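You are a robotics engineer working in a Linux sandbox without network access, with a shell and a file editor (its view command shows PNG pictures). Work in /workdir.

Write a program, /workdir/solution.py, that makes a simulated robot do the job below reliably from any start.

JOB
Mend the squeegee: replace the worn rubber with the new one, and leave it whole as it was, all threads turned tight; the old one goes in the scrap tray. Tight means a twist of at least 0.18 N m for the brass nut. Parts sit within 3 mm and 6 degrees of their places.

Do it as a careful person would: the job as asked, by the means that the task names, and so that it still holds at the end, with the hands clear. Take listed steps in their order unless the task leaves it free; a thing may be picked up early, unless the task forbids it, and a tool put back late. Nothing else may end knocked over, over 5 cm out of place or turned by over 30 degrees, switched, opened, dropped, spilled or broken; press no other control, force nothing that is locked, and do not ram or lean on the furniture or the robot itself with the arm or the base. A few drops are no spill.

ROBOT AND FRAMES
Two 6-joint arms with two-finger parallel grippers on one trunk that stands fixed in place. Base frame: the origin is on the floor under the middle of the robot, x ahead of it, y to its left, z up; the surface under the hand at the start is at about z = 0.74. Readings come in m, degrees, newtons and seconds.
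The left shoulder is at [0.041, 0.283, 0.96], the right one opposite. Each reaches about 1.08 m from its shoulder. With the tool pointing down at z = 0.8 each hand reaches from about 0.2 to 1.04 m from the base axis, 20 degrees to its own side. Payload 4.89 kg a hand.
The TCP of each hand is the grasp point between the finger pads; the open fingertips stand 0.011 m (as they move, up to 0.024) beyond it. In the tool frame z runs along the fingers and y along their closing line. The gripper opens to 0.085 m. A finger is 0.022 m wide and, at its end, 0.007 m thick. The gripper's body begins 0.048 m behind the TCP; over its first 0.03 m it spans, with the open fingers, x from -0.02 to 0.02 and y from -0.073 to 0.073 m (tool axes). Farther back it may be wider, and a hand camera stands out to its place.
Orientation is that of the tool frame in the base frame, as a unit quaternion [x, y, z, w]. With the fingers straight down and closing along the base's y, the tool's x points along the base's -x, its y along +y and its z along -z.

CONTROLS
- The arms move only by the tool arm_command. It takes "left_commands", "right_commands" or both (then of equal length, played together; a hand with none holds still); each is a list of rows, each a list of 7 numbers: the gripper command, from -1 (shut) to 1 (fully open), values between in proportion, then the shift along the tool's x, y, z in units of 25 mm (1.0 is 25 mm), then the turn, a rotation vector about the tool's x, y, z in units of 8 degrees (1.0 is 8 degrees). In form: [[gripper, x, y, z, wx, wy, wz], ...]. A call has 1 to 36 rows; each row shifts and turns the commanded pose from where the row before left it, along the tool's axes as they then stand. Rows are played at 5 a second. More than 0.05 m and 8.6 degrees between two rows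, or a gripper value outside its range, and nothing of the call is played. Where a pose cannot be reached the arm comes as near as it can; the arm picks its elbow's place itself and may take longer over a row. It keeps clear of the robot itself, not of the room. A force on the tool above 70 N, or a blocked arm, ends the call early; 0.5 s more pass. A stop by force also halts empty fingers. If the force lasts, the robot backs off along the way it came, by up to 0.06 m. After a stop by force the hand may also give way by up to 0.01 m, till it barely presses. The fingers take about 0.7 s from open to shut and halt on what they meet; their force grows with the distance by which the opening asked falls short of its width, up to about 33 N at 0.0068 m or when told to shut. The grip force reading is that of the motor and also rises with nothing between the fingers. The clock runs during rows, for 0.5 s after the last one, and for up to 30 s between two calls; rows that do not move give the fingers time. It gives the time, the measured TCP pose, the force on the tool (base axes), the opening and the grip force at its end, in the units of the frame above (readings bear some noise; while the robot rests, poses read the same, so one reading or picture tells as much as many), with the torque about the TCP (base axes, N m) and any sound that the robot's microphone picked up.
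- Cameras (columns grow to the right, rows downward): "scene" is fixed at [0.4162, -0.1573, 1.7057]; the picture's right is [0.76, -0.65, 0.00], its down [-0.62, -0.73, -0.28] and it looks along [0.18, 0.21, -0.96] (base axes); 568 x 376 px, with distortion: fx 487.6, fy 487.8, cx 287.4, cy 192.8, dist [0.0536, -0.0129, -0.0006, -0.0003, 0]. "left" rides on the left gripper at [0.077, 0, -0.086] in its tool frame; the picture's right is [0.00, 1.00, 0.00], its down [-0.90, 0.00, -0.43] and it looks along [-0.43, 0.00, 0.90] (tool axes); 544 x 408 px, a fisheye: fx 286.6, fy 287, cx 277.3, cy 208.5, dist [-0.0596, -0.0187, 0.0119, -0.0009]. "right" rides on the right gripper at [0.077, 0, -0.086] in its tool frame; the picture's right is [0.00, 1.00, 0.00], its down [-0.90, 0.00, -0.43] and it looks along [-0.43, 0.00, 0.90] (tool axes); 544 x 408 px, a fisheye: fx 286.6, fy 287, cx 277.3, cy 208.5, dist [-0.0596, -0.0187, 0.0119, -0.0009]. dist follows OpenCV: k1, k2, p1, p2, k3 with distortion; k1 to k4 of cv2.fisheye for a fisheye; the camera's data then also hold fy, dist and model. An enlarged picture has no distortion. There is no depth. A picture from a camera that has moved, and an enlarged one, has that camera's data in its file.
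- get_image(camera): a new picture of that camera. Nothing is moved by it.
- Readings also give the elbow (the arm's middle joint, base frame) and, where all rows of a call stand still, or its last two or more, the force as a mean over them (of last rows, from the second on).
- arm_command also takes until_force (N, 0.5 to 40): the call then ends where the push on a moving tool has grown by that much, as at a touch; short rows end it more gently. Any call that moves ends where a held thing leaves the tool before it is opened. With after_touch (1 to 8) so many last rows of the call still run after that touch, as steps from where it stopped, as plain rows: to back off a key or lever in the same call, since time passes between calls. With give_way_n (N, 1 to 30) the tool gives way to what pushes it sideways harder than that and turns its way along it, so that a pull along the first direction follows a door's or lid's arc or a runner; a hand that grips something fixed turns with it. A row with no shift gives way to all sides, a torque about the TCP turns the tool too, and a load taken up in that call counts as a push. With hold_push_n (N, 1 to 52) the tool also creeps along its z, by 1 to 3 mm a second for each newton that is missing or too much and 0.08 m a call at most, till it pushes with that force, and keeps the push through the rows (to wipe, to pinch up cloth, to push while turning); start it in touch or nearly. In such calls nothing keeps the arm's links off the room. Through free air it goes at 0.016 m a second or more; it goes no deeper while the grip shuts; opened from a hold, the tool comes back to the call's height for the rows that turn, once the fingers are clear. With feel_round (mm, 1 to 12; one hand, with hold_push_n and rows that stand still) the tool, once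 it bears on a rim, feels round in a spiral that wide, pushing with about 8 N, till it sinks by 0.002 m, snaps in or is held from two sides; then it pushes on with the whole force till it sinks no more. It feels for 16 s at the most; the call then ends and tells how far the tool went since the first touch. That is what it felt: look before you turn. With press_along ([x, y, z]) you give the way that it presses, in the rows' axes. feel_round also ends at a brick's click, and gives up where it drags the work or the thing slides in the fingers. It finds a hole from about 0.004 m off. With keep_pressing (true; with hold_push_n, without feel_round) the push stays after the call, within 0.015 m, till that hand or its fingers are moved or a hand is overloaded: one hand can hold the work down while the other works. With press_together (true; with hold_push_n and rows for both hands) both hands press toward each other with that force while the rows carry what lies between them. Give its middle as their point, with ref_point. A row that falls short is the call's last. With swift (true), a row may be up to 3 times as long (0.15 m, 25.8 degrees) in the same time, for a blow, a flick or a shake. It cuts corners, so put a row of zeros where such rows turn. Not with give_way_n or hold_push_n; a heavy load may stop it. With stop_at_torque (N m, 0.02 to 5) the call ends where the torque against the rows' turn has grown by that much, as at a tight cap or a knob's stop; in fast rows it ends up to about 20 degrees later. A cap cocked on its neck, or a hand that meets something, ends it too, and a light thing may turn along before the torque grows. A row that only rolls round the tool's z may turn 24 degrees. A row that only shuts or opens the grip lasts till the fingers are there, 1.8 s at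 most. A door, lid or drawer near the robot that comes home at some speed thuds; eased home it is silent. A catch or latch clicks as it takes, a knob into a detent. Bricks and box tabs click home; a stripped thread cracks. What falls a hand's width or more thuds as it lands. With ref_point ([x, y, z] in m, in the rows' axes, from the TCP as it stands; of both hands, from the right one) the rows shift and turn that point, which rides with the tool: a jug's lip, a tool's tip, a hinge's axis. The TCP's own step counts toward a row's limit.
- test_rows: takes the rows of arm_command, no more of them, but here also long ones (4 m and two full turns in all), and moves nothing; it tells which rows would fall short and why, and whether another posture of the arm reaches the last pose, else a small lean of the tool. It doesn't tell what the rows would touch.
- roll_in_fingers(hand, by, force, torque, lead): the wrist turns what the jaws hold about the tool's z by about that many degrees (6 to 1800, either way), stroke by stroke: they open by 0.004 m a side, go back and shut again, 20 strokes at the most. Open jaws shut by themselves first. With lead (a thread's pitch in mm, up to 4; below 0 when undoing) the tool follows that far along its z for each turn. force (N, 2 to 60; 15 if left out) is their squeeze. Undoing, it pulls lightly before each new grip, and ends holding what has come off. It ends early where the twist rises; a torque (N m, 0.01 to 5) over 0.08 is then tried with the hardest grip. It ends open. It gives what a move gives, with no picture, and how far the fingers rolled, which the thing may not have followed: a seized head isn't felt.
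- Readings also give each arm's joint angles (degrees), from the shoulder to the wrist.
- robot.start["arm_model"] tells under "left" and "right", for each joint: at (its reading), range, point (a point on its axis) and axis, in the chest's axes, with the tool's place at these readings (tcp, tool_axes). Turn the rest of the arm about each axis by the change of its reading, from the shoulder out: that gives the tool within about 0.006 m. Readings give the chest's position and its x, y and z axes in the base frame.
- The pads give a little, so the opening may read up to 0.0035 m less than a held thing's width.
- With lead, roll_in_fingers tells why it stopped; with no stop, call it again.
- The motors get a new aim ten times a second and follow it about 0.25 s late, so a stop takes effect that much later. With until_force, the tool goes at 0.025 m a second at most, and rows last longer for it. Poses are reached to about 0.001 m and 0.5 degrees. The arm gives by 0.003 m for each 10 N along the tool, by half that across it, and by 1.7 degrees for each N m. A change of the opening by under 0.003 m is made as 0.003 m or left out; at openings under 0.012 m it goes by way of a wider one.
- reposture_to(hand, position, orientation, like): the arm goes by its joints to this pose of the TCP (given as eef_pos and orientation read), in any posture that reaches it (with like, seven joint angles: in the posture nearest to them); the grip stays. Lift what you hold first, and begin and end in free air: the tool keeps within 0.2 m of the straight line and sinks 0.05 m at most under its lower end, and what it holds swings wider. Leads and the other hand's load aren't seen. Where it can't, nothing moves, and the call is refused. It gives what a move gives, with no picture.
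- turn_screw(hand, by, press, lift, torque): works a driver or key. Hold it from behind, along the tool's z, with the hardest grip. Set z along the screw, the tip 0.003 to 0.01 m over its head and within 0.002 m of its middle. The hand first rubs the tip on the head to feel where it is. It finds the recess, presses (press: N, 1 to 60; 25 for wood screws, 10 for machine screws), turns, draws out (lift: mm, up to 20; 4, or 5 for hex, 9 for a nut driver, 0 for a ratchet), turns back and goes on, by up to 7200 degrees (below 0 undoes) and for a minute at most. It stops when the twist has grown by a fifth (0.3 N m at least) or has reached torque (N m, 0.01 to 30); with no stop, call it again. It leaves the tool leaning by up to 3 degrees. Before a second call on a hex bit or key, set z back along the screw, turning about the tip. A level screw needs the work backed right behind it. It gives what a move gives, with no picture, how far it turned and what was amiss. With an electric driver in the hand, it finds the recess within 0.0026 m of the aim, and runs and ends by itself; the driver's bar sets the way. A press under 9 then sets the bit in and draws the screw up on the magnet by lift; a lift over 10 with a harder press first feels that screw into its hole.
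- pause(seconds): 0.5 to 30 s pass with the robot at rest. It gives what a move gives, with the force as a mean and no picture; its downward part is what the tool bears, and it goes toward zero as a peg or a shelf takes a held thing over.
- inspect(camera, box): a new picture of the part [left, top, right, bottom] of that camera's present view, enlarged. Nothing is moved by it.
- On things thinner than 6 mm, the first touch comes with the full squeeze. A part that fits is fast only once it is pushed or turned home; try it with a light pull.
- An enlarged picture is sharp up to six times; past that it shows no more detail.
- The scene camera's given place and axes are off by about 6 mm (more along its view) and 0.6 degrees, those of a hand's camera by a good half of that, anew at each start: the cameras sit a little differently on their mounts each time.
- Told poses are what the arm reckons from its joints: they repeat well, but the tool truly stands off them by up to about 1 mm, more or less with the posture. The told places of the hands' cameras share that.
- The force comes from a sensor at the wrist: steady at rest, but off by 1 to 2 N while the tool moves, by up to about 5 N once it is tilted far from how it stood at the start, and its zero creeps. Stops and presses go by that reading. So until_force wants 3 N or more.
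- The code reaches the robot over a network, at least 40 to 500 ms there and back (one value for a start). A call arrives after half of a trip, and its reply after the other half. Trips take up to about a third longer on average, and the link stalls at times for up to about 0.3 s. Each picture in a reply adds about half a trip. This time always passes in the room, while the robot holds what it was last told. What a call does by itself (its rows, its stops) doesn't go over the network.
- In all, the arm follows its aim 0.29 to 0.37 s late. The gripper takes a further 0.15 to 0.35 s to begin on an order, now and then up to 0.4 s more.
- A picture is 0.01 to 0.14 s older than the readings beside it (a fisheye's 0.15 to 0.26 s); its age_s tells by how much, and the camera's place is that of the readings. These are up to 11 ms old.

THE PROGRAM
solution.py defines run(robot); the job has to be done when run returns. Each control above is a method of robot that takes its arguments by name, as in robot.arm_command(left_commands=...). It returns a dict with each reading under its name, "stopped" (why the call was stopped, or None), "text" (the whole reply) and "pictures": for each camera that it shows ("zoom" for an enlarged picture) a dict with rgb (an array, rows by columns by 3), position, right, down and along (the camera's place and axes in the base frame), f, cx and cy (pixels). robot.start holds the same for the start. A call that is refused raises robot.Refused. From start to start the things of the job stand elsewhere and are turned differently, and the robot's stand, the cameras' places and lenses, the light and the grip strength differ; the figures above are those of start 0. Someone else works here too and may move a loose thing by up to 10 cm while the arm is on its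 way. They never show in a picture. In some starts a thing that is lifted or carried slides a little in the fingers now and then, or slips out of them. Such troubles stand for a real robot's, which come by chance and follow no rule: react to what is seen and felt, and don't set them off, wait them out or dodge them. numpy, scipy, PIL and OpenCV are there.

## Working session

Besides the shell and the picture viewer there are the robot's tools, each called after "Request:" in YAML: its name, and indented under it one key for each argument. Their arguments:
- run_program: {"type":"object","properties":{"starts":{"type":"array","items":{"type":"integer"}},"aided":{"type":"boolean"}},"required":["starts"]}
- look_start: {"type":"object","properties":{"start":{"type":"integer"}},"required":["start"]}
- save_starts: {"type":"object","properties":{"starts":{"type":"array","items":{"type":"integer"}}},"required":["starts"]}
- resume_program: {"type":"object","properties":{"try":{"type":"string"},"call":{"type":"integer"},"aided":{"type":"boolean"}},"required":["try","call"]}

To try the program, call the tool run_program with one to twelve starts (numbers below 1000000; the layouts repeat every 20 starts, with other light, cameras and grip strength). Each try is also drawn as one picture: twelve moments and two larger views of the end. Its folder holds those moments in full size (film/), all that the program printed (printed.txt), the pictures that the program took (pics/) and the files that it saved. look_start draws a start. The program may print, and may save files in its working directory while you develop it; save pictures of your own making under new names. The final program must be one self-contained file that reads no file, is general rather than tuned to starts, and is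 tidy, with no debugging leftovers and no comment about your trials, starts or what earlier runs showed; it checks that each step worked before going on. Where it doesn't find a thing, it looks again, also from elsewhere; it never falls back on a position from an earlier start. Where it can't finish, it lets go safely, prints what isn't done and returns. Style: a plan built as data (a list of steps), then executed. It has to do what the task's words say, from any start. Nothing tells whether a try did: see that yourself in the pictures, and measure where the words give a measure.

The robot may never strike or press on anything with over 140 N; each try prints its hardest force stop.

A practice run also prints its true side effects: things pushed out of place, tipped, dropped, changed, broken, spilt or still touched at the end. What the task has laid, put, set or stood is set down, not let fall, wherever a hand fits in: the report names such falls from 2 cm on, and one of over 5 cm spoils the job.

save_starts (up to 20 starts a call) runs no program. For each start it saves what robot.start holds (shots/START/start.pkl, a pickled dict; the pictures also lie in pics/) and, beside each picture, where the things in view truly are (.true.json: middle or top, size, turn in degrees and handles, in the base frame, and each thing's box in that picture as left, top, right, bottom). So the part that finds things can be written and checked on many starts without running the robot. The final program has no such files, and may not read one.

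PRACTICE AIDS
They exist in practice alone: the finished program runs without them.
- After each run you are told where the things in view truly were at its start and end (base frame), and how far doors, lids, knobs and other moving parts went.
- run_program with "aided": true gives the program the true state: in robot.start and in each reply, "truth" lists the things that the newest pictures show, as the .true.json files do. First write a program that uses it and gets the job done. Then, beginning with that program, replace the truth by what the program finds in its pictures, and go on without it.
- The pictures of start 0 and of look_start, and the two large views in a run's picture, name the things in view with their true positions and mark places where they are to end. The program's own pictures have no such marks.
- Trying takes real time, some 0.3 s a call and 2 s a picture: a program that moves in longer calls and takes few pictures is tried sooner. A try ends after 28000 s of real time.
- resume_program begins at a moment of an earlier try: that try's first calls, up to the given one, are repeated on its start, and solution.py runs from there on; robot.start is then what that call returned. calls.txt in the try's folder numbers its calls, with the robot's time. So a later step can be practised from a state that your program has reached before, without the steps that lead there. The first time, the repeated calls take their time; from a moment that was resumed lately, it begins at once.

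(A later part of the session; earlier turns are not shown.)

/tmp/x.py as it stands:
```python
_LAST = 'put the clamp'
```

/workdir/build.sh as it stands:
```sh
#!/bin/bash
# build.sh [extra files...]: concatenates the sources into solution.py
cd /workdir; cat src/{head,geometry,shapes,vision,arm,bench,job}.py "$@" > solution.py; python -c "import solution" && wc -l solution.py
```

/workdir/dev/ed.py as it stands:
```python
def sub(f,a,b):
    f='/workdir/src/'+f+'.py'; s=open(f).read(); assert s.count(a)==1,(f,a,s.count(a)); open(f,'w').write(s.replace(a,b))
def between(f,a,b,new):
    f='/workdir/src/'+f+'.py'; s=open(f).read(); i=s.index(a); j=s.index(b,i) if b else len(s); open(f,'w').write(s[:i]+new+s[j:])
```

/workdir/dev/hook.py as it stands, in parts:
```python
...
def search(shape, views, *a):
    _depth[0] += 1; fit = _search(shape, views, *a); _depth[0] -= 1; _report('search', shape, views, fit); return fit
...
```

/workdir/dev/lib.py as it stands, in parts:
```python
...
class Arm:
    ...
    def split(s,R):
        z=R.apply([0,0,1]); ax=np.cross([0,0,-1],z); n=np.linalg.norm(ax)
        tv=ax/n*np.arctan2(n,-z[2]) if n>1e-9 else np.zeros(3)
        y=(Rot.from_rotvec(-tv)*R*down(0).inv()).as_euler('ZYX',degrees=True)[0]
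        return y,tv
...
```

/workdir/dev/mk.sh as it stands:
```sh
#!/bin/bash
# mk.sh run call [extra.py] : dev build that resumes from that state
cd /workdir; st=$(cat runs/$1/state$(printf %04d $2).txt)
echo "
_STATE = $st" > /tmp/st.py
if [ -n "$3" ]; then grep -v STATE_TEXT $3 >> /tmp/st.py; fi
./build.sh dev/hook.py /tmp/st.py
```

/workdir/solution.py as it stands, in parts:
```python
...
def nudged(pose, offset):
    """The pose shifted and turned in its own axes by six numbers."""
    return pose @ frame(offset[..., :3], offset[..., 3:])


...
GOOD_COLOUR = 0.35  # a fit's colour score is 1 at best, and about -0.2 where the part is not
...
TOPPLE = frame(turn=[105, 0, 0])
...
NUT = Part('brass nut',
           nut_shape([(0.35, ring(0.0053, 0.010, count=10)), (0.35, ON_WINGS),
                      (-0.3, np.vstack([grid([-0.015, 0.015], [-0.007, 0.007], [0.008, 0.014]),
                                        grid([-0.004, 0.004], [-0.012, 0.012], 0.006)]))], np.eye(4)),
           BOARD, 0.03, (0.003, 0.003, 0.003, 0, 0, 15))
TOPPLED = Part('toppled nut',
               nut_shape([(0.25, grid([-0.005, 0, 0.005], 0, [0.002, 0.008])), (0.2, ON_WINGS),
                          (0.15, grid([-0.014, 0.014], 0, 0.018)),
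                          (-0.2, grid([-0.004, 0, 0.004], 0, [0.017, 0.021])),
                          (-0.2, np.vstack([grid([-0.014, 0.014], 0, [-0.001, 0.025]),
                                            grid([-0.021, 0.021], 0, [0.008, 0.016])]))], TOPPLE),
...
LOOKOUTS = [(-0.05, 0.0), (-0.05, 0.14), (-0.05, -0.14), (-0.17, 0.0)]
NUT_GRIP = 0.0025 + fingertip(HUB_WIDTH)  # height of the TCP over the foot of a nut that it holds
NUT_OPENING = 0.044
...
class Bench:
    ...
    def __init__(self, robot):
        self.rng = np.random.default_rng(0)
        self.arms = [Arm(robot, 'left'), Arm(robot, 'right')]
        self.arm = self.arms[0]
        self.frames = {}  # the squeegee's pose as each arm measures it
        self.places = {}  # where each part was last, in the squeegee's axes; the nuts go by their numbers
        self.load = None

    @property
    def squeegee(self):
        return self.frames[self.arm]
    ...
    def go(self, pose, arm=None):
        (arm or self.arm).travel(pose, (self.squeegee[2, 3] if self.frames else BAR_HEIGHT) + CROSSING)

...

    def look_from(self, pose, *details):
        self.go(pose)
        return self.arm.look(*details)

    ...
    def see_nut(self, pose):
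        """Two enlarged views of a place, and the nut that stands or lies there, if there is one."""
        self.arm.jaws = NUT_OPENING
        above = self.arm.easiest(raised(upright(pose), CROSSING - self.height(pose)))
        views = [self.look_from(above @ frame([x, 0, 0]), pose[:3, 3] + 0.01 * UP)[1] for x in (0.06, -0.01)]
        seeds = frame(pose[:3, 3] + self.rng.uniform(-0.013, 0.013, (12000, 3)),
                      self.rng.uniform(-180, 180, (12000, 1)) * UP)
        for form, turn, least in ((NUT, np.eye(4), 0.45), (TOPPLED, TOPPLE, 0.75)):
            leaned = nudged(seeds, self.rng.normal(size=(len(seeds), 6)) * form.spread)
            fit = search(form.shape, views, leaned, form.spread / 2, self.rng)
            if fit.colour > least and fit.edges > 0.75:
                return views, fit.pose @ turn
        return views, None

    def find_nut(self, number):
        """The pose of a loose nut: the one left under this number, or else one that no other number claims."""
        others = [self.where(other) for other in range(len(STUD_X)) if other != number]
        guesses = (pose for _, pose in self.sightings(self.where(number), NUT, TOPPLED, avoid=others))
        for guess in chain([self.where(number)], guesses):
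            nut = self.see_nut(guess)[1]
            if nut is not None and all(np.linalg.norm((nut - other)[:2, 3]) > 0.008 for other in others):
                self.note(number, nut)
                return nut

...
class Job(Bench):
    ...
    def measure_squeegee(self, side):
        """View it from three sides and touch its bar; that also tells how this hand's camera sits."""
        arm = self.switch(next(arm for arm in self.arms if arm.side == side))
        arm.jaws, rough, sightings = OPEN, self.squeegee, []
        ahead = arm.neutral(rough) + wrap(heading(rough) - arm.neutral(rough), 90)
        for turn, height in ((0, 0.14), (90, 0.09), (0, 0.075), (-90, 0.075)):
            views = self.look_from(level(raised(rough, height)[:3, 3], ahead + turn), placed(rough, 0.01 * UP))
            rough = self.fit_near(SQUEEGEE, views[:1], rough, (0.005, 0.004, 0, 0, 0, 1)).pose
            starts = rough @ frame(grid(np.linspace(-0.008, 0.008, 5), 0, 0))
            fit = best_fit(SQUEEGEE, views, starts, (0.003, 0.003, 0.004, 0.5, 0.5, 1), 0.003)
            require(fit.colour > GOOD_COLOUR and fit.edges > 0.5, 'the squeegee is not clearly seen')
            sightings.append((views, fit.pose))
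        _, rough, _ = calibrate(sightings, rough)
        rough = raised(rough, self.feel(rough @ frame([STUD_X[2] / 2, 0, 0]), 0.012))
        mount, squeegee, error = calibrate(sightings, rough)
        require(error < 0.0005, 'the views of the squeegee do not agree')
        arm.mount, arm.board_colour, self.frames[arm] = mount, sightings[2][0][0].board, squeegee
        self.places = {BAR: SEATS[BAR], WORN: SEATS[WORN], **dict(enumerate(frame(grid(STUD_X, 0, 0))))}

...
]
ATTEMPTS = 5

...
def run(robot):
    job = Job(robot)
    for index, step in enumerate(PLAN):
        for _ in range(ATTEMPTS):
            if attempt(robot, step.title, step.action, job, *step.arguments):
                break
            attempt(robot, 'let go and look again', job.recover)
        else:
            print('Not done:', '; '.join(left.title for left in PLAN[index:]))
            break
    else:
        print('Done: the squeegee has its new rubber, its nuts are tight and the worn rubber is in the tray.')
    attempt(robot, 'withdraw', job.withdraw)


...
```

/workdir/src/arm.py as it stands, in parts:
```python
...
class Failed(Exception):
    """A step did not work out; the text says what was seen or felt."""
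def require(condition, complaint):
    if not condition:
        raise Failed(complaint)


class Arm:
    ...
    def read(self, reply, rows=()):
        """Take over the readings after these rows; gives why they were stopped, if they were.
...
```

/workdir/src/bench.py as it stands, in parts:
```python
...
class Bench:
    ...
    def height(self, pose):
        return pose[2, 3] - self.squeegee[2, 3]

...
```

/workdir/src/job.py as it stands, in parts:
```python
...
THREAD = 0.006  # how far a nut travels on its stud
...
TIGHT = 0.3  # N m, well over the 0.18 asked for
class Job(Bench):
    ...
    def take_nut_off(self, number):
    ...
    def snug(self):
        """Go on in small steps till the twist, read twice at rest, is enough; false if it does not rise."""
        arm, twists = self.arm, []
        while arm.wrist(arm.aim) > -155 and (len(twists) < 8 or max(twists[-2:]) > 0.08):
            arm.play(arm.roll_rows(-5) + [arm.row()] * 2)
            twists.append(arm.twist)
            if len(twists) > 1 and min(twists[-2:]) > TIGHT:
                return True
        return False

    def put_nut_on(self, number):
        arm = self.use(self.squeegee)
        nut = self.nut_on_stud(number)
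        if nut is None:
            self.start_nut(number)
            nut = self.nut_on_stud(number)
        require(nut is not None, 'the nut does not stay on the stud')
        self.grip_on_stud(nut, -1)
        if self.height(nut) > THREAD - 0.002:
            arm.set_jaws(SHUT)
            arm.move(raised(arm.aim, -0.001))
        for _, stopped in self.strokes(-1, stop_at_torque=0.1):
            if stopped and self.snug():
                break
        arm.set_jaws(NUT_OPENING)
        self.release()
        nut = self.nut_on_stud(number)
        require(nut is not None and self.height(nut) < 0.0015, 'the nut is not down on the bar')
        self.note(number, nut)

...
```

```bash
cd /workdir && cat > /tmp/h.py <<'EOF'
import re,glob,numpy as np
out=[]
for d in sorted(glob.glob('/workdir/runs/02[579]_start*')):
    sq=None
    for p in open(d+'/log.txt').read().split('== '):
        m=re.findall(r'best handle .*? \[(0\.\d+ .*?)\] y',p)
        if m: sq=float(m[-1].split()[2])
        if p.startswith('put nut') and '!!' not in p:
            z=float(re.findall(r'search brass nut v\[.*?\] \[(.*?)\]',p)[-1].split()[2]); out.append((z-sq)*1e3)
print(len(out),np.percentile(out,[0,2,10,50,90,98,100]).round(1))
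EOF
python /tmp/h.py; python - <<'EOF'
import sys; sys.path.insert(0,'dev')
from ed import *
sub('job', "if len(twists) > 1 and min(twists[-2:]) > TIGHT:", "if twists[-1] > 1.5 * TIGHT or len(twists) > 1 and min(twists[-2:]) > TIGHT:")
sub('job', '"""Go on in small steps till the twist, read twice at rest, is enough; false if it does not rise."""', '"""Go on in small steps till the twist, read at rest, is enough twice or plenty once; false if it stays low."""')
sub('job', """        require(nut is not None and self.height(nut) < 0.0015, 'the nut is not down on the bar')
""", """        require(nut is not None, 'the nut is not on the stud')
        if self.height(nut) > THREAD / 2:
            self.take_nut_off(number)
            raise Failed('the nut jammed high on the stud')
""")
EOF
grep -n '==' runs/029_start34/log.txt | sed -n '11,14p'; echo "_LAST = 'lay the worn'" > /tmp/x.py; c=$(grep '== lay the worn' runs/029_start34/log.txt | sed -n 2p | sed 's/.*call \([0-9]*\),.*/\1/'); echo $c; dev/mk.sh 029_start34 $c /tmp/x.py
```

```text
293:== lay the worn rubber in the scrap tray (call 249, 616s)
345:== let go and look again (call 275, 678s)
352:== lay the worn rubber in the scrap tray (call 280, 690s)
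389:== let go and look again (call 293, 720s)
280
1400 solution.pyTraceback (most recent call last):
  File "/tmp/h.py", line 9, in <module>
    z=float(re.findall(r'search brass nut v\[.*?\] \[(.*?)\]',p)[-1].split()[2]); out.append((z-sq)*1e3)
                                                                                              ~^~~
TypeError: unsupported operand type(s) for -: 'float' and 'NoneType'
```

```bash
cd /workdir && sed -i 's/best handle .\*? \\\[(0/best handle v\\[.*?\\] \\[ ?(0/' /tmp/h.py && python /tmp/h.py
```

```text
102 [-1.3 -1.1 -0.9 -0.2  0.4  0.7  1.2]
```

Request:
resume_program:
  try: "029_start34"
  call: 280
  aided: true

```text
start 34: the program ran to its end; ended at 712 s after 10 calls; force stops 0; side effects: none; picture: runs/031_start34/film.png
truly, at the start (base frame, m): new rubber middle [0.631, -0.305, 0.764], turned 0.0 degrees; clamp bar middle [0.629, -0.09, 0.774], turned -90.0 degrees; brass nut middle [0.629, -0.015, 0.789], turned -90.0 degrees; brass nut middle [0.629, -0.09, 0.789], turned -90.0 degrees; brass nut middle [0.629, -0.165, 0.789], turned -90.0 degrees; worn rubber middle [0.639, -0.09, 0.764], turned -90.0 degrees; scrap top [0.631, 0.15, 0.756], turned -90.0 degrees; scrap tray middle [0.631, 0.15, 0.766], turned -90.0 degrees; squeegee handle middle [0.605, -0.09, 0.77], turned -90.0 degrees; mending board middle [0.631, -0.09, 0.752], turned -90.0 degrees; number two stencil middle [0.396, 0.3, 0.748], turned -94.0 degrees; squeegee leaflet middle [0.892, -0.078, 0.873], turned -92.0 degrees; letter a stencil middle [0.636, 0.44, 0.748], turned -178.0 degrees
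truly, at the end (base frame, m): new rubber middle [0.631, -0.305, 0.764], turned 0.0 degrees; clamp bar middle [0.703, -0.09, 0.757], turned -90.0 degrees; brass nut middle [0.521, -0.017, 0.762], turned 69.0 degrees; brass nut middle [0.521, -0.092, 0.762], turned 69.0 degrees; brass nut middle [0.521, -0.166, 0.762], turned 68.0 degrees; worn rubber middle [0.632, 0.149, 0.76], turned 180.0 degrees; scrap top [0.631, 0.15, 0.756], turned -90.0 degrees; number two stencil middle [0.396, 0.3, 0.748], turned -94.0 degrees; letter a stencil middle [0.636, 0.44, 0.748], turned -178.0 degrees; scrap tray middle [0.631, 0.15, 0.766], turned -90.0 degrees; red t-shirt middle [0.46, -0.787, 0.766], its own corners (two of the hem, then the upper outer ends) [[0.452, -0.805, 0.741], [0.511, -0.771, 0.741], [0.547, -0.749, 0.745], [0.387, -0.853, 0.741]], the middle of its top edge [0.575, -0.787, 0.741], 24% lying open
Done: the squeegee has its new rubber, its nuts are tight and the worn rubber is in the tray.
```

```bash
cd /workdir && tail -12 runs/031_start34/log.txt | grep worn | cut -c1-150; cat > dev/aud.py <<'EOF'
import re,glob,sys,numpy as np,collections
R=collections.defaultdict(list)
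for d in sorted(glob.glob(f'/workdir/runs/{sys.argv[1]}_start*')):
    for p in open(d+'/log.txt').read().split('== ')[1:]:
        if '!!' in p: continue
        title=re.sub(r' \d','',p.split(' (call')[0]); title=re.sub('left|right','',title)[:22]
        last={}
        for m in re.finditer(r'  (search|refine|best) (.*?) v(\[.*?\]) \[.*?\] y\S+ t(\S+) col (\S+) edg (\S+)',p):
            key=(m[2],m[3]); c,e=float(m[5]),float(m[6])
            if key not in last or e+c/2>last[key][1]+last[key][0]/2 or m[1]=='best': last[key]=(c,e)
        for (part,v),(c,e) in last.items():
            if part=='brass nut' and c<.1: continue
            R[title,part,v.count(',')+1,len(set(re.findall(r'\d+',v)))].append((c,e,d[-2:]))
        for m in re.findall(r'calibrate.* (\S+)\n',p)[1:]: R['calib','',0,0].append((-float(m),0,d[-2:]))
for k,v in R.items():
    c=sorted(v); e=sorted(v,key=lambda x:x[1])
    print(f'{k[0]:22} {k[1]:11} {k[2]}/{k[3]} n{len(v):3} col',' '.join(f'{x[0]:.2f}' for x in c[:3]),f'med {c[len(c)//2][0]:.2f} ({c[0][2]}) | edg',' '.join(f'{x[1]:.2f}' for x in e[:3]),f'med {e[len(e)//2][1]:.2f} ({e[0][2]})')
EOF
python dev/aud.py '02[579]'
```

```text
  search worn rubber v[3] [0.617  0.1488 0.7609] y-0.4 t5.8 col 0.30 edg 0.68 ERR [-15.   -0.2   0.9] yaw -0.4 true tilt 0
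  refine worn rubber v[3] [0.617  0.1486 0.7598] y-0.4 t0.0 col 0.29 edg 0.59 ERR [-15.   -0.4  -0.2] yaw -0.4 true tilt 0
  search worn rubber v[3, 4] [0.6327 0.1487 0.7602] y179.5 t0.9 col 0.27 edg 0.72 ERR [ 0.7 -0.3  0.2] yaw -0.5 true tilt 0
  refine worn rubber v[3, 4] [0.6326 0.1487 0.7602] y179.5 t0.0 col 0.28 edg 0.71 ERR [ 0.6 -0.3  0.2] yaw -0.5 true tilt 0
find the squeegee      clamp bar   1/1 n 38 col 0.28 0.35 0.40 med 0.61 (22) | edg 0.27 0.33 0.36 med 0.48 (26)
measure it with the  h clamp bar   1/1 n288 col 0.48 0.48 0.49 med 0.71 (20) | edg 0.24 0.27 0.31 med 0.58 (41)
measure it with the  h clamp bar   2/1 n288 col 0.54 0.56 0.59 med 0.76 (33) | edg 0.53 0.57 0.57 med 0.75 (37)
calib                              0/0 n 72 col -0.25 -0.24 -0.23 med -0.18 (25) | edg 0.00 0.00 0.00 med 0.00 (t1)
find the new rubber    new rubber  1/1 n 38 col 0.58 0.59 0.67 med 0.73 (28) | edg 0.44 0.44 0.44 med 0.69 (t8)
find the scrap tray    scrap tray  1/1 n 48 col -0.12 0.07 0.25 med 0.40 (41) | edg 0.34 0.38 0.38 med 0.62 (15)
take nut off           brass nut   2/2 n215 col 0.82 0.85 0.85 med 0.98 (t1) | edg 0.77 0.80 0.81 med 0.97 (24)
lift the clamp bar off clamp bar   1/1 n 72 col 0.90 0.91 0.91 med 0.94 (t1) | edg 0.72 0.73 0.74 med 0.83 (22)
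lift the clamp bar off clamp bar   2/2 n 75 col 0.91 0.91 0.92 med 0.94 (15) | edg 0.55 0.58 0.60 med 0.80 (t1)
lift the worn rubber o worn rubber 1/1 n 72 col 0.52 0.56 0.60 med 0.76 (33) | edg 0.48 0.48 0.49 med 0.62 (26)
lift the worn rubber o worn rubber 2/2 n 87 col 0.51 0.52 0.60 med 0.74 (33) | edg 0.55 0.57 0.57 med 0.66 (30)
lay the worn rubber in scrap tray  1/1 n 69 col 0.64 0.67 0.67 med 0.80 (13) | edg 0.34 0.36 0.37 med 0.45 (16)
lay the worn rubber in scrap tray  2/2 n 69 col 0.69 0.71 0.71 med 0.81 (13) | edg 0.28 0.31 0.33 med 0.46 (33)
lay the worn rubber in worn rubber 1/1 n 69 col 0.38 0.44 0.47 med 0.68 (13) | edg 0.50 0.50 0.51 med 0.62 (t9)
lay the worn rubber in worn rubber 2/2 n 82 col 0.40 0.40 0.42 med 0.62 (13) | edg 0.42 0.45 0.46 med 0.70 (43)
let go and look again  handle      1/1 n 31 col 0.62 0.62 0.63 med 0.71 (t8) | edg 0.36 0.37 0.37 med 0.44 (26)
let go and look again  handle      2/2 n 31 col 0.62 0.64 0.66 med 0.73 (t8) | edg 0.38 0.41 0.41 med 0.46 (33)
put the new rubber on  new rubber  1/1 n 69 col 0.85 0.90 0.92 med 0.96 (17) | edg 0.51 0.59 0.61 med 0.68 (29)
put the new rubber on  new rubber  2/2 n 72 col 0.95 0.95 0.95 med 0.97 (31) | edg 0.52 0.53 0.59 med 0.74 (23)
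put the clamp bar on t clamp bar   1/1 n 66 col 0.86 0.87 0.91 med 0.94 (15) | edg 0.73 0.74 0.75 med 0.83 (t1)
put the clamp bar on t clamp bar   2/2 n 67 col 0.88 0.89 0.89 med 0.95 (13) | edg 0.64 0.64 0.64 med 0.80 (12)
put the clamp bar on t handle      3/1 n 32 col 0.64 0.64 0.65 med 0.66 (18) | edg 0.80 0.82 0.83 med 0.93 (17)
put the clamp bar on t clamp bar   3/1 n 32 col 0.52 0.55 0.55 med 0.58 (23) | edg 0.94 0.94 0.95 med 0.98 (14)
put nut on and turn it handle      2/2 n101 col 0.15 0.15 0.15 med 0.15 (24) | edg 0.84 0.90 0.90 med 0.98 (24)
put nut on and turn it brass nut   2/2 n315 col 0.10 0.11 0.12 med 0.97 (12) | edg 0.14 0.20 0.29 med 0.97 (25)
put nut on and turn it brass nut   2/1 n101 col 0.26 0.38 0.39 med 0.59 (38) | edg 0.75 0.81 0.83 med 0.93 (38)
put the new rubber on  handle      3/1 n 35 col 0.55 0.58 0.59 med 0.63 (t9) | edg 0.84 0.89 0.89 med 0.93 (t4)
put the new rubber on  new rubber  3/1 n 35 col 0.51 0.52 0.52 med 0.56 (24) | edg 0.87 0.89 0.89 med 0.93 (41)
put nut on and turn it brass nut   1/1 n  4 col 0.31 0.49 0.56 med 0.56 (t8) | edg 0.46 0.55 0.59 med 0.59 (t8)
take nut off           handle      2/2 n  1 col 0.15 med 0.15 (41) | edg 0.97 med 0.97 (41)
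```

```bash
cd /workdir && python - <<'EOF'
import sys; sys.path.insert(0,'dev')
from ed import *
sub('job', "require(fit.colour > GOOD_COLOUR and fit.edges > 0.5,", "require(fit.colour > GOOD_COLOUR and fit.edges > 0.4,")
between('bench', "        for form, turn, least in ((NUT", "    def find_nut", '''        fits = []
        for form, turn, least in ((NUT, np.eye(4), 0.45), (TOPPLED, TOPPLE, 0.75)):
            leaned = nudged(seeds, self.rng.normal(size=(len(seeds), 6)) * form.spread)
            fit = search(form.shape, views, leaned, form.spread / 2, self.rng)
            fits.append(fit._replace(pose=fit.pose @ turn))
            if fit.colour > least and fit.edges > 0.75:
                return views, fits[-1].pose
        fit = max(fits, key=merit)
        return views, fit.pose if fit.colour > 0.75 and fit.edges > 0.6 else None

''')
sub('bench', """    def look_from(self, pose, *details):
        self.go(pose)
""", """    def look_from(self, pose, *details):
        self.go(nudged(pose, self.rng.uniform(-1, 1, 6) * WANDER) if self.stuck else pose)
""")
sub('bench', "        self.load = None\n\n    @property", "        self.load = None\n        self.stuck = False  # a step keeps failing, so the cameras try other places\n\n    @property")
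sub('bench', "NUT_GRIP = ", "WANDER = np.array([0.012, 0.012, 0, 0, 0, 12])\nNUT_GRIP = ")
sub('job', "        for _ in range(ATTEMPTS):\n", "        for failures in range(ATTEMPTS):\n            job.stuck = failures > 1\n")
sub('job', "ATTEMPTS = 5", "ATTEMPTS = 6")
EOF
./build.sh && awk 'length>120{print FILENAME": "FNR": "length}' solution.py; cp -r src dev/src_032; ./build.sh dev/hook.py
```

```text
1321 solution.py
1403 solution.py
```

Request:
run_program:
  starts: [44,45,46,47,48,49,50,51,52,53,54,55]
  aided: false

```text
start 44: the program ran to its end; ended at 1414 s after 580 calls; force stops 0; side effects: none; picture: runs/032_start44/film.png
truly, at the start (base frame, m): new rubber middle [0.731, -0.255, 0.764], turned 0.0 degrees; clamp bar middle [0.729, -0.04, 0.774], turned -90.0 degrees; brass nut middle [0.729, 0.035, 0.789], turned -90.0 degrees; brass nut middle [0.729, -0.04, 0.789], turned -90.0 degrees; brass nut middle [0.729, -0.115, 0.789], turned -90.0 degrees; worn rubber middle [0.739, -0.04, 0.764], turned -90.0 degrees; scrap top [0.731, 0.2, 0.756], turned -90.0 degrees; scrap tray middle [0.731, 0.2, 0.766], turned -90.0 degrees; squeegee handle middle [0.705, -0.04, 0.77], turned -90.0 degrees; number two stencil middle [0.496, 0.35, 0.748], turned -94.0 degrees; mending board middle [0.731, -0.04, 0.752], turned -90.0 degrees
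truly, at the end (base frame, m): new rubber middle [0.739, -0.04, 0.764], turned -91.0 degrees; clamp bar middle [0.729, -0.039, 0.774], turned -90.0 degrees; brass nut middle [0.729, 0.035, 0.789], turned -93.0 degrees; brass nut middle [0.729, -0.04, 0.789], turned -110.0 degrees; brass nut middle [0.728, -0.115, 0.789], turned -96.0 degrees; worn rubber middle [0.73, 0.199, 0.76], turned -1.0 degrees; scrap top [0.731, 0.201, 0.756], turned -90.0 degrees; number two stencil middle [0.496, 0.35, 0.748], turned -94.0 degrees; letter a stencil middle [0.736, 0.49, 0.748], turned -178.0 degrees; red t-shirt middle [0.56, -0.737, 0.766], its own corners (two of the hem, then the upper outer ends) [[0.553, -0.755, 0.741], [0.611, -0.721, 0.741], [0.647, -0.699, 0.745], [0.487, -0.803, 0.741]], the middle of its top edge [0.675, -0.736, 0.741], 24% lying open; scrap tray middle [0.731, 0.201, 0.766], turned -90.0 degrees
Done: the squeegee has its new rubber, its nuts are tight and the worn rubber is in the tray.

start 45: the program ran to its end; ended at 1341 s after 616 calls; force stops 1, the hardest at 70 N; side effects: none; picture: runs/032_start45/film.png
truly, at the start (base frame, m): new rubber middle [0.731, -0.155, 0.764], turned 0.0 degrees; clamp bar middle [0.729, 0.06, 0.774], turned -90.0 degrees; brass nut middle [0.729, 0.135, 0.789], turned -90.0 degrees; brass nut middle [0.729, 0.06, 0.789], turned -90.0 degrees; brass nut middle [0.729, -0.015, 0.789], turned -90.0 degrees; worn rubber middle [0.739, 0.06, 0.764], turned -90.0 degrees; scrap top [0.731, 0.3, 0.756], turned -90.0 degrees; scrap tray middle [0.731, 0.3, 0.766], turned -90.0 degrees; number two stencil middle [0.496, 0.45, 0.748], turned -94.0 degrees; squeegee handle middle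 [0.705, 0.06, 0.77], turned -90.0 degrees; mending board middle [0.731, 0.06, 0.752], turned -90.0 degrees; squeegee leaflet middle [0.992, -0.047, 0.873], turned -89.0 degrees
truly, at the end (base frame, m): new rubber middle [0.738, 0.06, 0.764], turned -91.0 degrees; clamp bar middle [0.728, 0.061, 0.774], turned -91.0 degrees; brass nut middle [0.729, 0.136, 0.789], turned 84.0 degrees; brass nut middle [0.728, 0.061, 0.789], turned -97.0 degrees; brass nut middle [0.728, -0.014, 0.789], turned 67.0 degrees; worn rubber middle [0.738, 0.3, 0.76], turned -1.0 degrees; scrap top [0.731, 0.3, 0.756], turned -90.0 degrees; number two stencil middle [0.496, 0.45, 0.748], turned -94.0 degrees; red t-shirt middle [0.56, -0.637, 0.766], its own corners (two of the hem, then the upper outer ends) [[0.552, -0.655, 0.741], [0.611, -0.621, 0.741], [0.647, -0.599, 0.745], [0.487, -0.703, 0.741]], the middle of its top edge [0.675, -0.637, 0.741], 24% lying open; scrap tray middle [0.731, 0.3, 0.766], turned -90.0 degrees; letter a stencil middle [0.736, 0.59, 0.748], turned -178.0 degrees
lift the worn rubber off: the hands were stopped: stopped in row 1 (right hand): the force on the tool passed its limit at 70 N (the readings are from after the stop); the commanded pose is now the measured one
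Done: the squeegee has its new rubber, its nuts are tight and the worn rubber is in the tray.

start 46: the program ran to its end; ended at 1406 s after 598 calls; force stops 0; side effects: none; picture: runs/032_start46/film.png
truly, at the start (base frame, m): new rubber middle [0.681, -0.205, 0.764], turned 0.0 degrees; clamp bar middle [0.679, 0.01, 0.774], turned -90.0 degrees; brass nut middle [0.679, 0.085, 0.789], turned -90.0 degrees; brass nut middle [0.679, 0.01, 0.789], turned -90.0 degrees; brass nut middle [0.679, -0.065, 0.789], turned -90.0 degrees; worn rubber middle [0.689, 0.01, 0.764], turned -90.0 degrees; scrap top [0.681, 0.25, 0.756], turned -90.0 degrees; scrap tray middle [0.681, 0.25, 0.766], turned -90.0 degrees; letter a stencil middle [0.686, 0.54, 0.748], turned -178.0 degrees; number two stencil middle [0.446, 0.4, 0.748], turned -94.0 degrees
truly, at the end (base frame, m): new rubber middle [0.69, 0.01, 0.764], turned -90.0 degrees; clamp bar middle [0.68, 0.01, 0.774], turned -90.0 degrees; brass nut middle [0.68, 0.085, 0.789], turned 78.0 degrees; brass nut middle [0.68, 0.01, 0.789], turned 86.0 degrees; brass nut middle [0.68, -0.065, 0.789], turned -126.0 degrees; worn rubber middle [0.681, 0.249, 0.76], turned 0.0 degrees; scrap top [0.681, 0.25, 0.756], turned -90.0 degrees; number two stencil middle [0.446, 0.4, 0.748], turned -94.0 degrees; letter a stencil middle [0.686, 0.54, 0.748], turned -178.0 degrees; scrap tray middle [0.681, 0.25, 0.766], turned -90.0 degrees; red t-shirt middle [0.51, -0.687, 0.766], its own corners (two of the hem, then the upper outer ends) [[0.503, -0.705, 0.741], [0.561, -0.671, 0.741], [0.597, -0.649, 0.745], [0.437, -0.753, 0.741]], the middle of its top edge [0.625, -0.686, 0.741],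 24% lying open
put the clamp bar on the studs: the right hand was stopped: stopped in row 7 (right hand): the held thing left the tool; the commanded pose is now the measured one
Done: the squeegee has its new rubber, its nuts are tight and the worn rubber is in the tray.

start 47: the program ran to its end; ended at 1373 s after 573 calls; force stops 0; side effects: none; picture: runs/032_start47/film.png
truly, at the start (base frame, m): new rubber middle [0.631, -0.205, 0.764], turned 0.0 degrees; clamp bar middle [0.629, 0.01, 0.774], turned -90.0 degrees; brass nut middle [0.629, 0.085, 0.789], turned -90.0 degrees; brass nut middle [0.629, 0.01, 0.789], turned -90.0 degrees; brass nut middle [0.629, -0.065, 0.789], turned -90.0 degrees; worn rubber middle [0.639, 0.01, 0.764], turned -90.0 degrees; scrap top [0.631, 0.25, 0.756], turned -90.0 degrees; scrap tray middle [0.631, 0.25, 0.766], turned -90.0 degrees; squeegee handle middle [0.605, 0.01, 0.77], turned -90.0 degrees; mending board middle [0.631, 0.01, 0.752], turned -90.0 degrees; letter a stencil middle [0.636, 0.54, 0.748], turned -178.0 degrees; number two stencil middle [0.396, 0.4, 0.748], turned -94.0 degrees; squeegee leaflet middle [0.904, -0.002, 0.873], turned -90.0 degrees
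truly, at the end (base frame, m): new rubber middle [0.639, 0.009, 0.764], turned -91.0 degrees; clamp bar middle [0.629, 0.009, 0.774], turned -91.0 degrees; brass nut middle [0.63, 0.084, 0.789], turned 75.0 degrees; brass nut middle [0.629, 0.009, 0.789], turned -94.0 degrees; brass nut middle [0.628, -0.066, 0.789], turned -106.0 degrees; worn rubber middle [0.632, 0.248, 0.76], turned 0.0 degrees; scrap top [0.631, 0.25, 0.756], turned -90.0 degrees; number two stencil middle [0.396, 0.4, 0.748], turned -94.0 degrees; letter a stencil middle [0.636, 0.54, 0.748], turned -178.0 degrees; scrap tray middle [0.631, 0.25, 0.766], turned -90.0 degrees; red t-shirt middle [0.46, -0.687, 0.766], its own corners (two of the hem, then the upper outer ends) [[0.452, -0.705, 0.741], [0.511, -0.671, 0.741], [0.547, -0.649, 0.745], [0.387, -0.753, 0.741]], the middle of its top edge [0.575, -0.687, 0.741], 24% lying open
Done: the squeegee has its new rubber, its nuts are tight and the worn rubber is in the tray.

start 48: the program ran to its end; ended at 1310 s after 588 calls; force stops 0; side effects: none; picture: runs/032_start48/film.png
truly, at the start (base frame, m): new rubber middle [0.731, -0.155, 0.764], turned 0.0 degrees; clamp bar middle [0.729, 0.06, 0.774], turned -90.0 degrees; brass nut middle [0.729, 0.135, 0.789], turned -90.0 degrees; brass nut middle [0.729, 0.06, 0.789], turned -90.0 degrees; brass nut middle [0.729, -0.015, 0.789], turned -90.0 degrees; worn rubber middle [0.739, 0.06, 0.764], turned -90.0 degrees; scrap top [0.731, 0.3, 0.756], turned -90.0 degrees; scrap tray middle [0.731, 0.3, 0.766], turned -90.0 degrees; squeegee handle middle [0.705, 0.06, 0.77], turned -90.0 degrees; number two stencil middle [0.496, 0.45, 0.748], turned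 -94.0 degrees; mending board middle [0.731, 0.06, 0.752], turned -90.0 degrees
truly, at the end (base frame, m): new rubber middle [0.739, 0.059, 0.764], turned -90.0 degrees; clamp bar middle [0.729, 0.06, 0.774], turned -91.0 degrees; brass nut middle [0.73, 0.135, 0.789], turned -105.0 degrees; brass nut middle [0.729, 0.06, 0.789], turned -97.0 degrees; brass nut middle [0.728, -0.015, 0.789], turned -100.0 degrees; worn rubber middle [0.731, 0.298, 0.76], turned -1.0 degrees; scrap top [0.731, 0.3, 0.756], turned -90.0 degrees; number two stencil middle [0.496, 0.45, 0.748], turned -94.0 degrees; red t-shirt middle [0.56, -0.637, 0.766], its own corners (two of the hem, then the upper outer ends) [[0.553, -0.655, 0.741], [0.611, -0.621, 0.741], [0.647, -0.599, 0.745], [0.487, -0.703, 0.741]], the middle of its top edge [0.675, -0.636, 0.741], 24% lying open; scrap tray middle [0.731, 0.3, 0.766], turned -90.0 degrees; letter a stencil middle [0.736, 0.59, 0.748], turned -178.0 degrees
Done: the squeegee has its new rubber, its nuts are tight and the worn rubber is in the tray.

start 49: the program ran to its end; ended at 1294 s after 577 calls; force stops 0; side effects: none; picture: runs/032_start49/film.png
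truly, at the start (base frame, m): new rubber middle [0.631, -0.255, 0.764], turned 0.0 degrees; clamp bar middle [0.629, -0.04, 0.774], turned -90.0 degrees; brass nut middle [0.629, 0.035, 0.789], turned -90.0 degrees; brass nut middle [0.629, -0.04, 0.789], turned -90.0 degrees; brass nut middle [0.629, -0.115, 0.789], turned -90.0 degrees; worn rubber middle [0.639, -0.04, 0.764], turned -90.0 degrees; scrap top [0.631, 0.2, 0.756], turned -90.0 degrees; scrap tray middle [0.631, 0.2, 0.766], turned -90.0 degrees; number two stencil middle [0.396, 0.35, 0.748], turned -94.0 degrees; squeegee handle middle [0.605, -0.04, 0.77], turned -90.0 degrees; mending board middle [0.631, -0.04, 0.752], turned -90.0 degrees; squeegee leaflet middle [0.899, -0.028, 0.873], turned -90.0 degrees
truly, at the end (base frame, m): new rubber middle [0.639, -0.04, 0.764], turned -91.0 degrees; clamp bar middle [0.629, -0.04, 0.774], turned -90.0 degrees; brass nut middle [0.629, 0.035, 0.789], turned 74.0 degrees; brass nut middle [0.629, -0.04, 0.789], turned -93.0 degrees; brass nut middle [0.628, -0.115, 0.789], turned -91.0 degrees; worn rubber middle [0.631, 0.199, 0.76], turned -1.0 degrees; scrap top [0.631, 0.2, 0.756], turned -90.0 degrees; number two stencil middle [0.396, 0.35, 0.748], turned -94.0 degrees; letter a stencil middle [0.636, 0.49, 0.748], turned -178.0 degrees; scrap tray middle [0.631, 0.2, 0.766], turned -90.0 degrees; red t-shirt middle [0.46, -0.737, 0.766], its own corners (two of the hem, then the upper outer ends) [[0.453, -0.755, 0.741], [0.511, -0.721, 0.741], [0.547, -0.699, 0.745], [0.387, -0.803, 0.741]], the middle of its top edge [0.575, -0.736, 0.741], 24% lying open
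Done: the squeegee has its new rubber, its nuts are tight and the worn rubber is in the tray.

start 50: the program ran to its end; ended at 1302 s after 592 calls; force stops 0; side effects: none; picture: runs/032_start50/film.png
truly, at the start (base frame, m): new rubber middle [0.631, -0.155, 0.764], turned 0.0 degrees; clamp bar middle [0.629, 0.06, 0.774], turned -90.0 degrees; brass nut middle [0.629, 0.135, 0.789], turned -90.0 degrees; brass nut middle [0.629, 0.06, 0.789], turned -90.0 degrees; brass nut middle [0.629, -0.015, 0.789], turned -90.0 degrees; worn rubber middle [0.639, 0.06, 0.764], turned -90.0 degrees; scrap top [0.631, 0.3, 0.756], turned -90.0 degrees; scrap tray middle [0.631, 0.3, 0.766], turned -90.0 degrees; squeegee handle middle [0.605, 0.06, 0.77], turned -90.0 degrees; mending board middle [0.631, 0.06, 0.752], turned -90.0 degrees; letter a stencil middle [0.636, 0.59, 0.748], turned -178.0 degrees; squeegee leaflet middle [0.896, 0.087, 0.873], turned -91.0 degrees; number two stencil middle [0.396, 0.45, 0.748], turned -94.0 degrees
truly, at the end (base frame, m): new rubber middle [0.639, 0.06, 0.764], turned -90.0 degrees; clamp bar middle [0.629, 0.06, 0.774], turned -91.0 degrees; brass nut middle [0.63, 0.135, 0.789], turned -107.0 degrees; brass nut middle [0.629, 0.06, 0.789], turned -118.0 degrees; brass nut middle [0.628, -0.015, 0.789], turned 79.0 degrees; worn rubber middle [0.633, 0.299, 0.76], turned -1.0 degrees; scrap top [0.631, 0.3, 0.756], turned -90.0 degrees; scrap tray middle [0.631, 0.3, 0.766], turned -90.0 degrees; red t-shirt middle [0.46, -0.637, 0.766], its own corners (two of the hem, then the upper outer ends) [[0.452, -0.655, 0.741], [0.511, -0.621, 0.741], [0.547, -0.599, 0.745], [0.387, -0.703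, 0.741]], the middle of its top edge [0.575, -0.637, 0.741], 24% lying open
Done: the squeegee has its new rubber, its nuts are tight and the worn rubber is in the tray.

start 51: the program ran to its end; ended at 1396 s after 588 calls; force stops 0; side effects: none; picture: runs/032_start51/film.png
truly, at the start (base frame, m): new rubber middle [0.731, -0.105, 0.764], turned 0.0 degrees; clamp bar middle [0.729, 0.11, 0.774], turned -90.0 degrees; brass nut middle [0.729, 0.185, 0.789], turned -90.0 degrees; brass nut middle [0.729, 0.11, 0.789], turned -90.0 degrees; brass nut middle [0.729, 0.035, 0.789], turned -90.0 degrees; worn rubber middle [0.739, 0.11, 0.764], turned -90.0 degrees; scrap top [0.731, 0.35, 0.756], turned -90.0 degrees; number two stencil middle [0.496, 0.5, 0.748], turned -94.0 degrees; squeegee handle middle [0.705, 0.11, 0.77], turned -90.0 degrees; mending board middle [0.731, 0.11, 0.752], turned -90.0 degrees; scrap tray middle [0.731, 0.35, 0.766], turned -90.0 degrees
truly, at the end (base frame, m): new rubber middle [0.739, 0.11, 0.764], turned -91.0 degrees; clamp bar middle [0.729, 0.109, 0.774], turned -91.0 degrees; brass nut middle [0.73, 0.184, 0.789], turned -110.0 degrees; brass nut middle [0.729, 0.109, 0.789], turned -92.0 degrees; brass nut middle [0.729, 0.034, 0.789], turned 82.0 degrees; worn rubber middle [0.732, 0.349, 0.76], turned 0.0 degrees; scrap top [0.731, 0.351, 0.756], turned -90.0 degrees; number two stencil middle [0.496, 0.5, 0.748], turned -94.0 degrees; red t-shirt middle [0.56, -0.587, 0.766], its own corners (two of the hem, then the upper outer ends) [[0.553, -0.605, 0.741], [0.611, -0.571, 0.741], [0.647, -0.549, 0.745], [0.487, -0.653, 0.741]], the middle of its top edge [0.675, -0.586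, 0.741], 24% lying open; scrap tray middle [0.731, 0.351, 0.766], turned -90.0 degrees; letter a stencil middle [0.736, 0.64, 0.748], turned -178.0 degrees
lay the worn rubber in the scrap tray: the left hand was stopped: stopped in row 12 (left hand): the held thing left the tool; the commanded pose is now the measured one
Done: the squeegee has its new rubber, its nuts are tight and the worn rubber is in the tray.

start 52: the program ran to its end; ended at 1418 s after 584 calls; force stops 0; side effects: none; picture: runs/032_start52/film.png
truly, at the start (base frame, m): new rubber middle [0.631, -0.205, 0.764], turned 0.0 degrees; clamp bar middle [0.629, 0.01, 0.774], turned -90.0 degrees; brass nut middle [0.629, 0.085, 0.789], turned -90.0 degrees; brass nut middle [0.629, 0.01, 0.789], turned -90.0 degrees; brass nut middle [0.629, -0.065, 0.789], turned -90.0 degrees; worn rubber middle [0.639, 0.01, 0.764], turned -90.0 degrees; scrap top [0.631, 0.25, 0.756], turned -90.0 degrees; scrap tray middle [0.631, 0.25, 0.766], turned -90.0 degrees; number two stencil middle [0.396, 0.4, 0.748], turned -94.0 degrees; letter a stencil middle [0.636, 0.54, 0.748], turned -178.0 degrees; squeegee handle middle [0.605, 0.01, 0.77], turned -90.0 degrees; mending board middle [0.631, 0.01, 0.752], turned -90.0 degrees
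truly, at the end (base frame, m): new rubber middle [0.637, 0.009, 0.764], turned -91.0 degrees; clamp bar middle [0.628, 0.009, 0.774], turned -90.0 degrees; brass nut middle [0.629, 0.084, 0.789], turned 74.0 degrees; brass nut middle [0.628, 0.009, 0.789], turned -86.0 degrees; brass nut middle [0.627, -0.066, 0.789], turned -97.0 degrees; worn rubber middle [0.63, 0.249, 0.76], turned -1.0 degrees; scrap top [0.63, 0.25, 0.756], turned -90.0 degrees; number two stencil middle [0.396, 0.4, 0.748], turned -94.0 degrees; letter a stencil middle [0.636, 0.54, 0.748], turned -178.0 degrees; scrap tray middle [0.63, 0.25, 0.766], turned -90.0 degrees; red t-shirt middle [0.46, -0.687, 0.766], its own corners (two of the hem, then the upper outer ends) [[0.452, -0.705, 0.741], [0.511, -0.671, 0.741], [0.547, -0.649, 0.745], [0.387, -0.753, 0.741]], the middle of its top edge [0.575, -0.687, 0.741], 24% lying open
Done: the squeegee has its new rubber, its nuts are tight and the worn rubber is in the tray.

start 53: the program ran to its end; ended at 1367 s after 573 calls; force stops 0; side effects: none; picture: runs/032_start53/film.png
truly, at the start (base frame, m): new rubber middle [0.681, -0.205, 0.764], turned 0.0 degrees; clamp bar middle [0.679, 0.01, 0.774], turned -90.0 degrees; brass nut middle [0.679, 0.085, 0.789], turned -90.0 degrees; brass nut middle [0.679, 0.01, 0.789], turned -90.0 degrees; brass nut middle [0.679, -0.065, 0.789], turned -90.0 degrees; worn rubber middle [0.689, 0.01, 0.764], turned -90.0 degrees; scrap top [0.681, 0.25, 0.756], turned -90.0 degrees; scrap tray middle [0.681, 0.25, 0.766], turned -90.0 degrees; number two stencil middle [0.446, 0.4, 0.748], turned -94.0 degrees; squeegee handle middle [0.655, 0.01, 0.77], turned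 -90.0 degrees; letter a stencil middle [0.686, 0.54, 0.748], turned -178.0 degrees; mending board middle [0.681, 0.01, 0.752], turned -90.0 degrees; squeegee leaflet middle [0.944, 0.0, 0.873], turned -92.0 degrees
truly, at the end (base frame, m): new rubber middle [0.689, 0.01, 0.764], turned -90.0 degrees; clamp bar middle [0.68, 0.01, 0.774], turned -90.0 degrees; brass nut middle [0.68, 0.085, 0.789], turned -99.0 degrees; brass nut middle [0.68, 0.01, 0.789], turned -92.0 degrees; brass nut middle [0.68, -0.065, 0.789], turned -119.0 degrees; worn rubber middle [0.681, 0.248, 0.76], turned -1.0 degrees; scrap top [0.681, 0.25, 0.756], turned -90.0 degrees; number two stencil middle [0.446, 0.4, 0.748], turned -94.0 degrees; letter a stencil middle [0.686, 0.54, 0.748], turned -178.0 degrees; scrap tray middle [0.681, 0.25, 0.766], turned -90.0 degrees; red t-shirt middle [0.51, -0.687, 0.766], its own corners (two of the hem, then the upper outer ends) [[0.502, -0.705, 0.741], [0.561, -0.671, 0.741], [0.597, -0.649, 0.745], [0.437, -0.753, 0.741]], the middle of its top edge [0.625, -0.687, 0.741], 24% lying open
Done: the squeegee has its new rubber, its nuts are tight and the worn rubber is in the tray.

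start 54: the program ran to its end; ended at 1349 s after 595 calls; force stops 0; side effects: none; picture: runs/032_start54/film.png
truly, at the start (base frame, m): new rubber middle [0.631, -0.305, 0.764], turned 0.0 degrees; clamp bar middle [0.629, -0.09, 0.774], turned -90.0 degrees; brass nut middle [0.629, -0.015, 0.789], turned -90.0 degrees; brass nut middle [0.629, -0.09, 0.789], turned -90.0 degrees; brass nut middle [0.629, -0.165, 0.789], turned -90.0 degrees; worn rubber middle [0.639, -0.09, 0.764], turned -90.0 degrees; scrap top [0.631, 0.15, 0.756], turned -90.0 degrees; scrap tray middle [0.631, 0.15, 0.766], turned -90.0 degrees; squeegee handle middle [0.605, -0.09, 0.77], turned -90.0 degrees; number two stencil middle [0.396, 0.3, 0.748], turned -94.0 degrees; mending board middle [0.631, -0.09, 0.752], turned -90.0 degrees; letter a stencil middle [0.636, 0.44, 0.748], turned -178.0 degrees; squeegee leaflet middle [0.892, -0.078, 0.873], turned -92.0 degrees
truly, at the end (base frame, m): new rubber middle [0.639, -0.09, 0.764], turned -90.0 degrees; clamp bar middle [0.63, -0.089, 0.774], turned -90.0 degrees; brass nut middle [0.63, -0.014, 0.789], turned -101.0 degrees; brass nut middle [0.63, -0.089, 0.789], turned 71.0 degrees; brass nut middle [0.629, -0.164, 0.789], turned 76.0 degrees; worn rubber middle [0.63, 0.147, 0.76], turned 180.0 degrees; scrap top [0.631, 0.15, 0.756], turned -90.0 degrees; number two stencil middle [0.396, 0.3, 0.748], turned -94.0 degrees; letter a stencil middle [0.636, 0.44, 0.748], turned -178.0 degrees; scrap tray middle [0.631, 0.15, 0.766], turned -90.0 degrees; red t-shirt middle [0.46, -0.787, 0.766], its own corners (two of the hem, then the upper outer ends) [[0.452, -0.805, 0.741], [0.511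, -0.771, 0.741], [0.547, -0.749, 0.745], [0.387, -0.853, 0.741]], the middle of its top edge [0.575, -0.787, 0.741], 24% lying open
put the new rubber on the studs: the right hand was stopped: stopped in row 6 (right hand): the held thing left the tool; the commanded pose is now the measured one
Done: the squeegee has its new rubber, its nuts are tight and the worn rubber is in the tray.

start 55: the program ran to its end; ended at 1544 s after 588 calls; force stops 0; side effects: none; picture: runs/032_start55/film.png
truly, at the start (base frame, m): new rubber middle [0.631, -0.205, 0.764], turned 0.0 degrees; clamp bar middle [0.629, 0.01, 0.774], turned -90.0 degrees; brass nut middle [0.629, 0.085, 0.789], turned -90.0 degrees; brass nut middle [0.629, 0.01, 0.789], turned -90.0 degrees; brass nut middle [0.629, -0.065, 0.789], turned -90.0 degrees; worn rubber middle [0.639, 0.01, 0.764], turned -90.0 degrees; scrap top [0.631, 0.25, 0.756], turned -90.0 degrees; scrap tray middle [0.631, 0.25, 0.766], turned -90.0 degrees; squeegee handle middle [0.605, 0.01, 0.77], turned -90.0 degrees; mending board middle [0.631, 0.01, 0.752], turned -90.0 degrees; number two stencil middle [0.396, 0.4, 0.748], turned -94.0 degrees; squeegee leaflet middle [0.887, -0.033, 0.873], turned -89.0 degrees; letter a stencil middle [0.636, 0.54, 0.748], turned -178.0 degrees
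truly, at the end (base frame, m): new rubber middle [0.638, 0.01, 0.764], turned -91.0 degrees; clamp bar middle [0.628, 0.01, 0.774], turned -91.0 degrees; brass nut middle [0.629, 0.085, 0.789], turned -94.0 degrees; brass nut middle [0.628, 0.01, 0.789], turned -110.0 degrees; brass nut middle [0.628, -0.065, 0.789], turned -128.0 degrees; worn rubber middle [0.631, 0.248, 0.76], turned 0.0 degrees; scrap top [0.631, 0.25, 0.756], turned -90.0 degrees; number two stencil middle [0.396, 0.4, 0.748], turned -94.0 degrees; letter a stencil middle [0.636, 0.54, 0.748], turned -178.0 degrees; scrap tray middle [0.631, 0.25, 0.766], turned -90.0 degrees; red t-shirt middle [0.46, -0.687, 0.766], its own corners (two of the hem, then the upper outer ends) [[0.452, -0.705, 0.741], [0.511, -0.671, 0.741], [0.547, -0.649, 0.745], [0.387, -0.753, 0.741]], the middle of its top edge [0.575, -0.687, 0.741], 24% lying open
Done: the squeegee has its new rubber, its nuts are tight and the worn rubber is in the tray.
```

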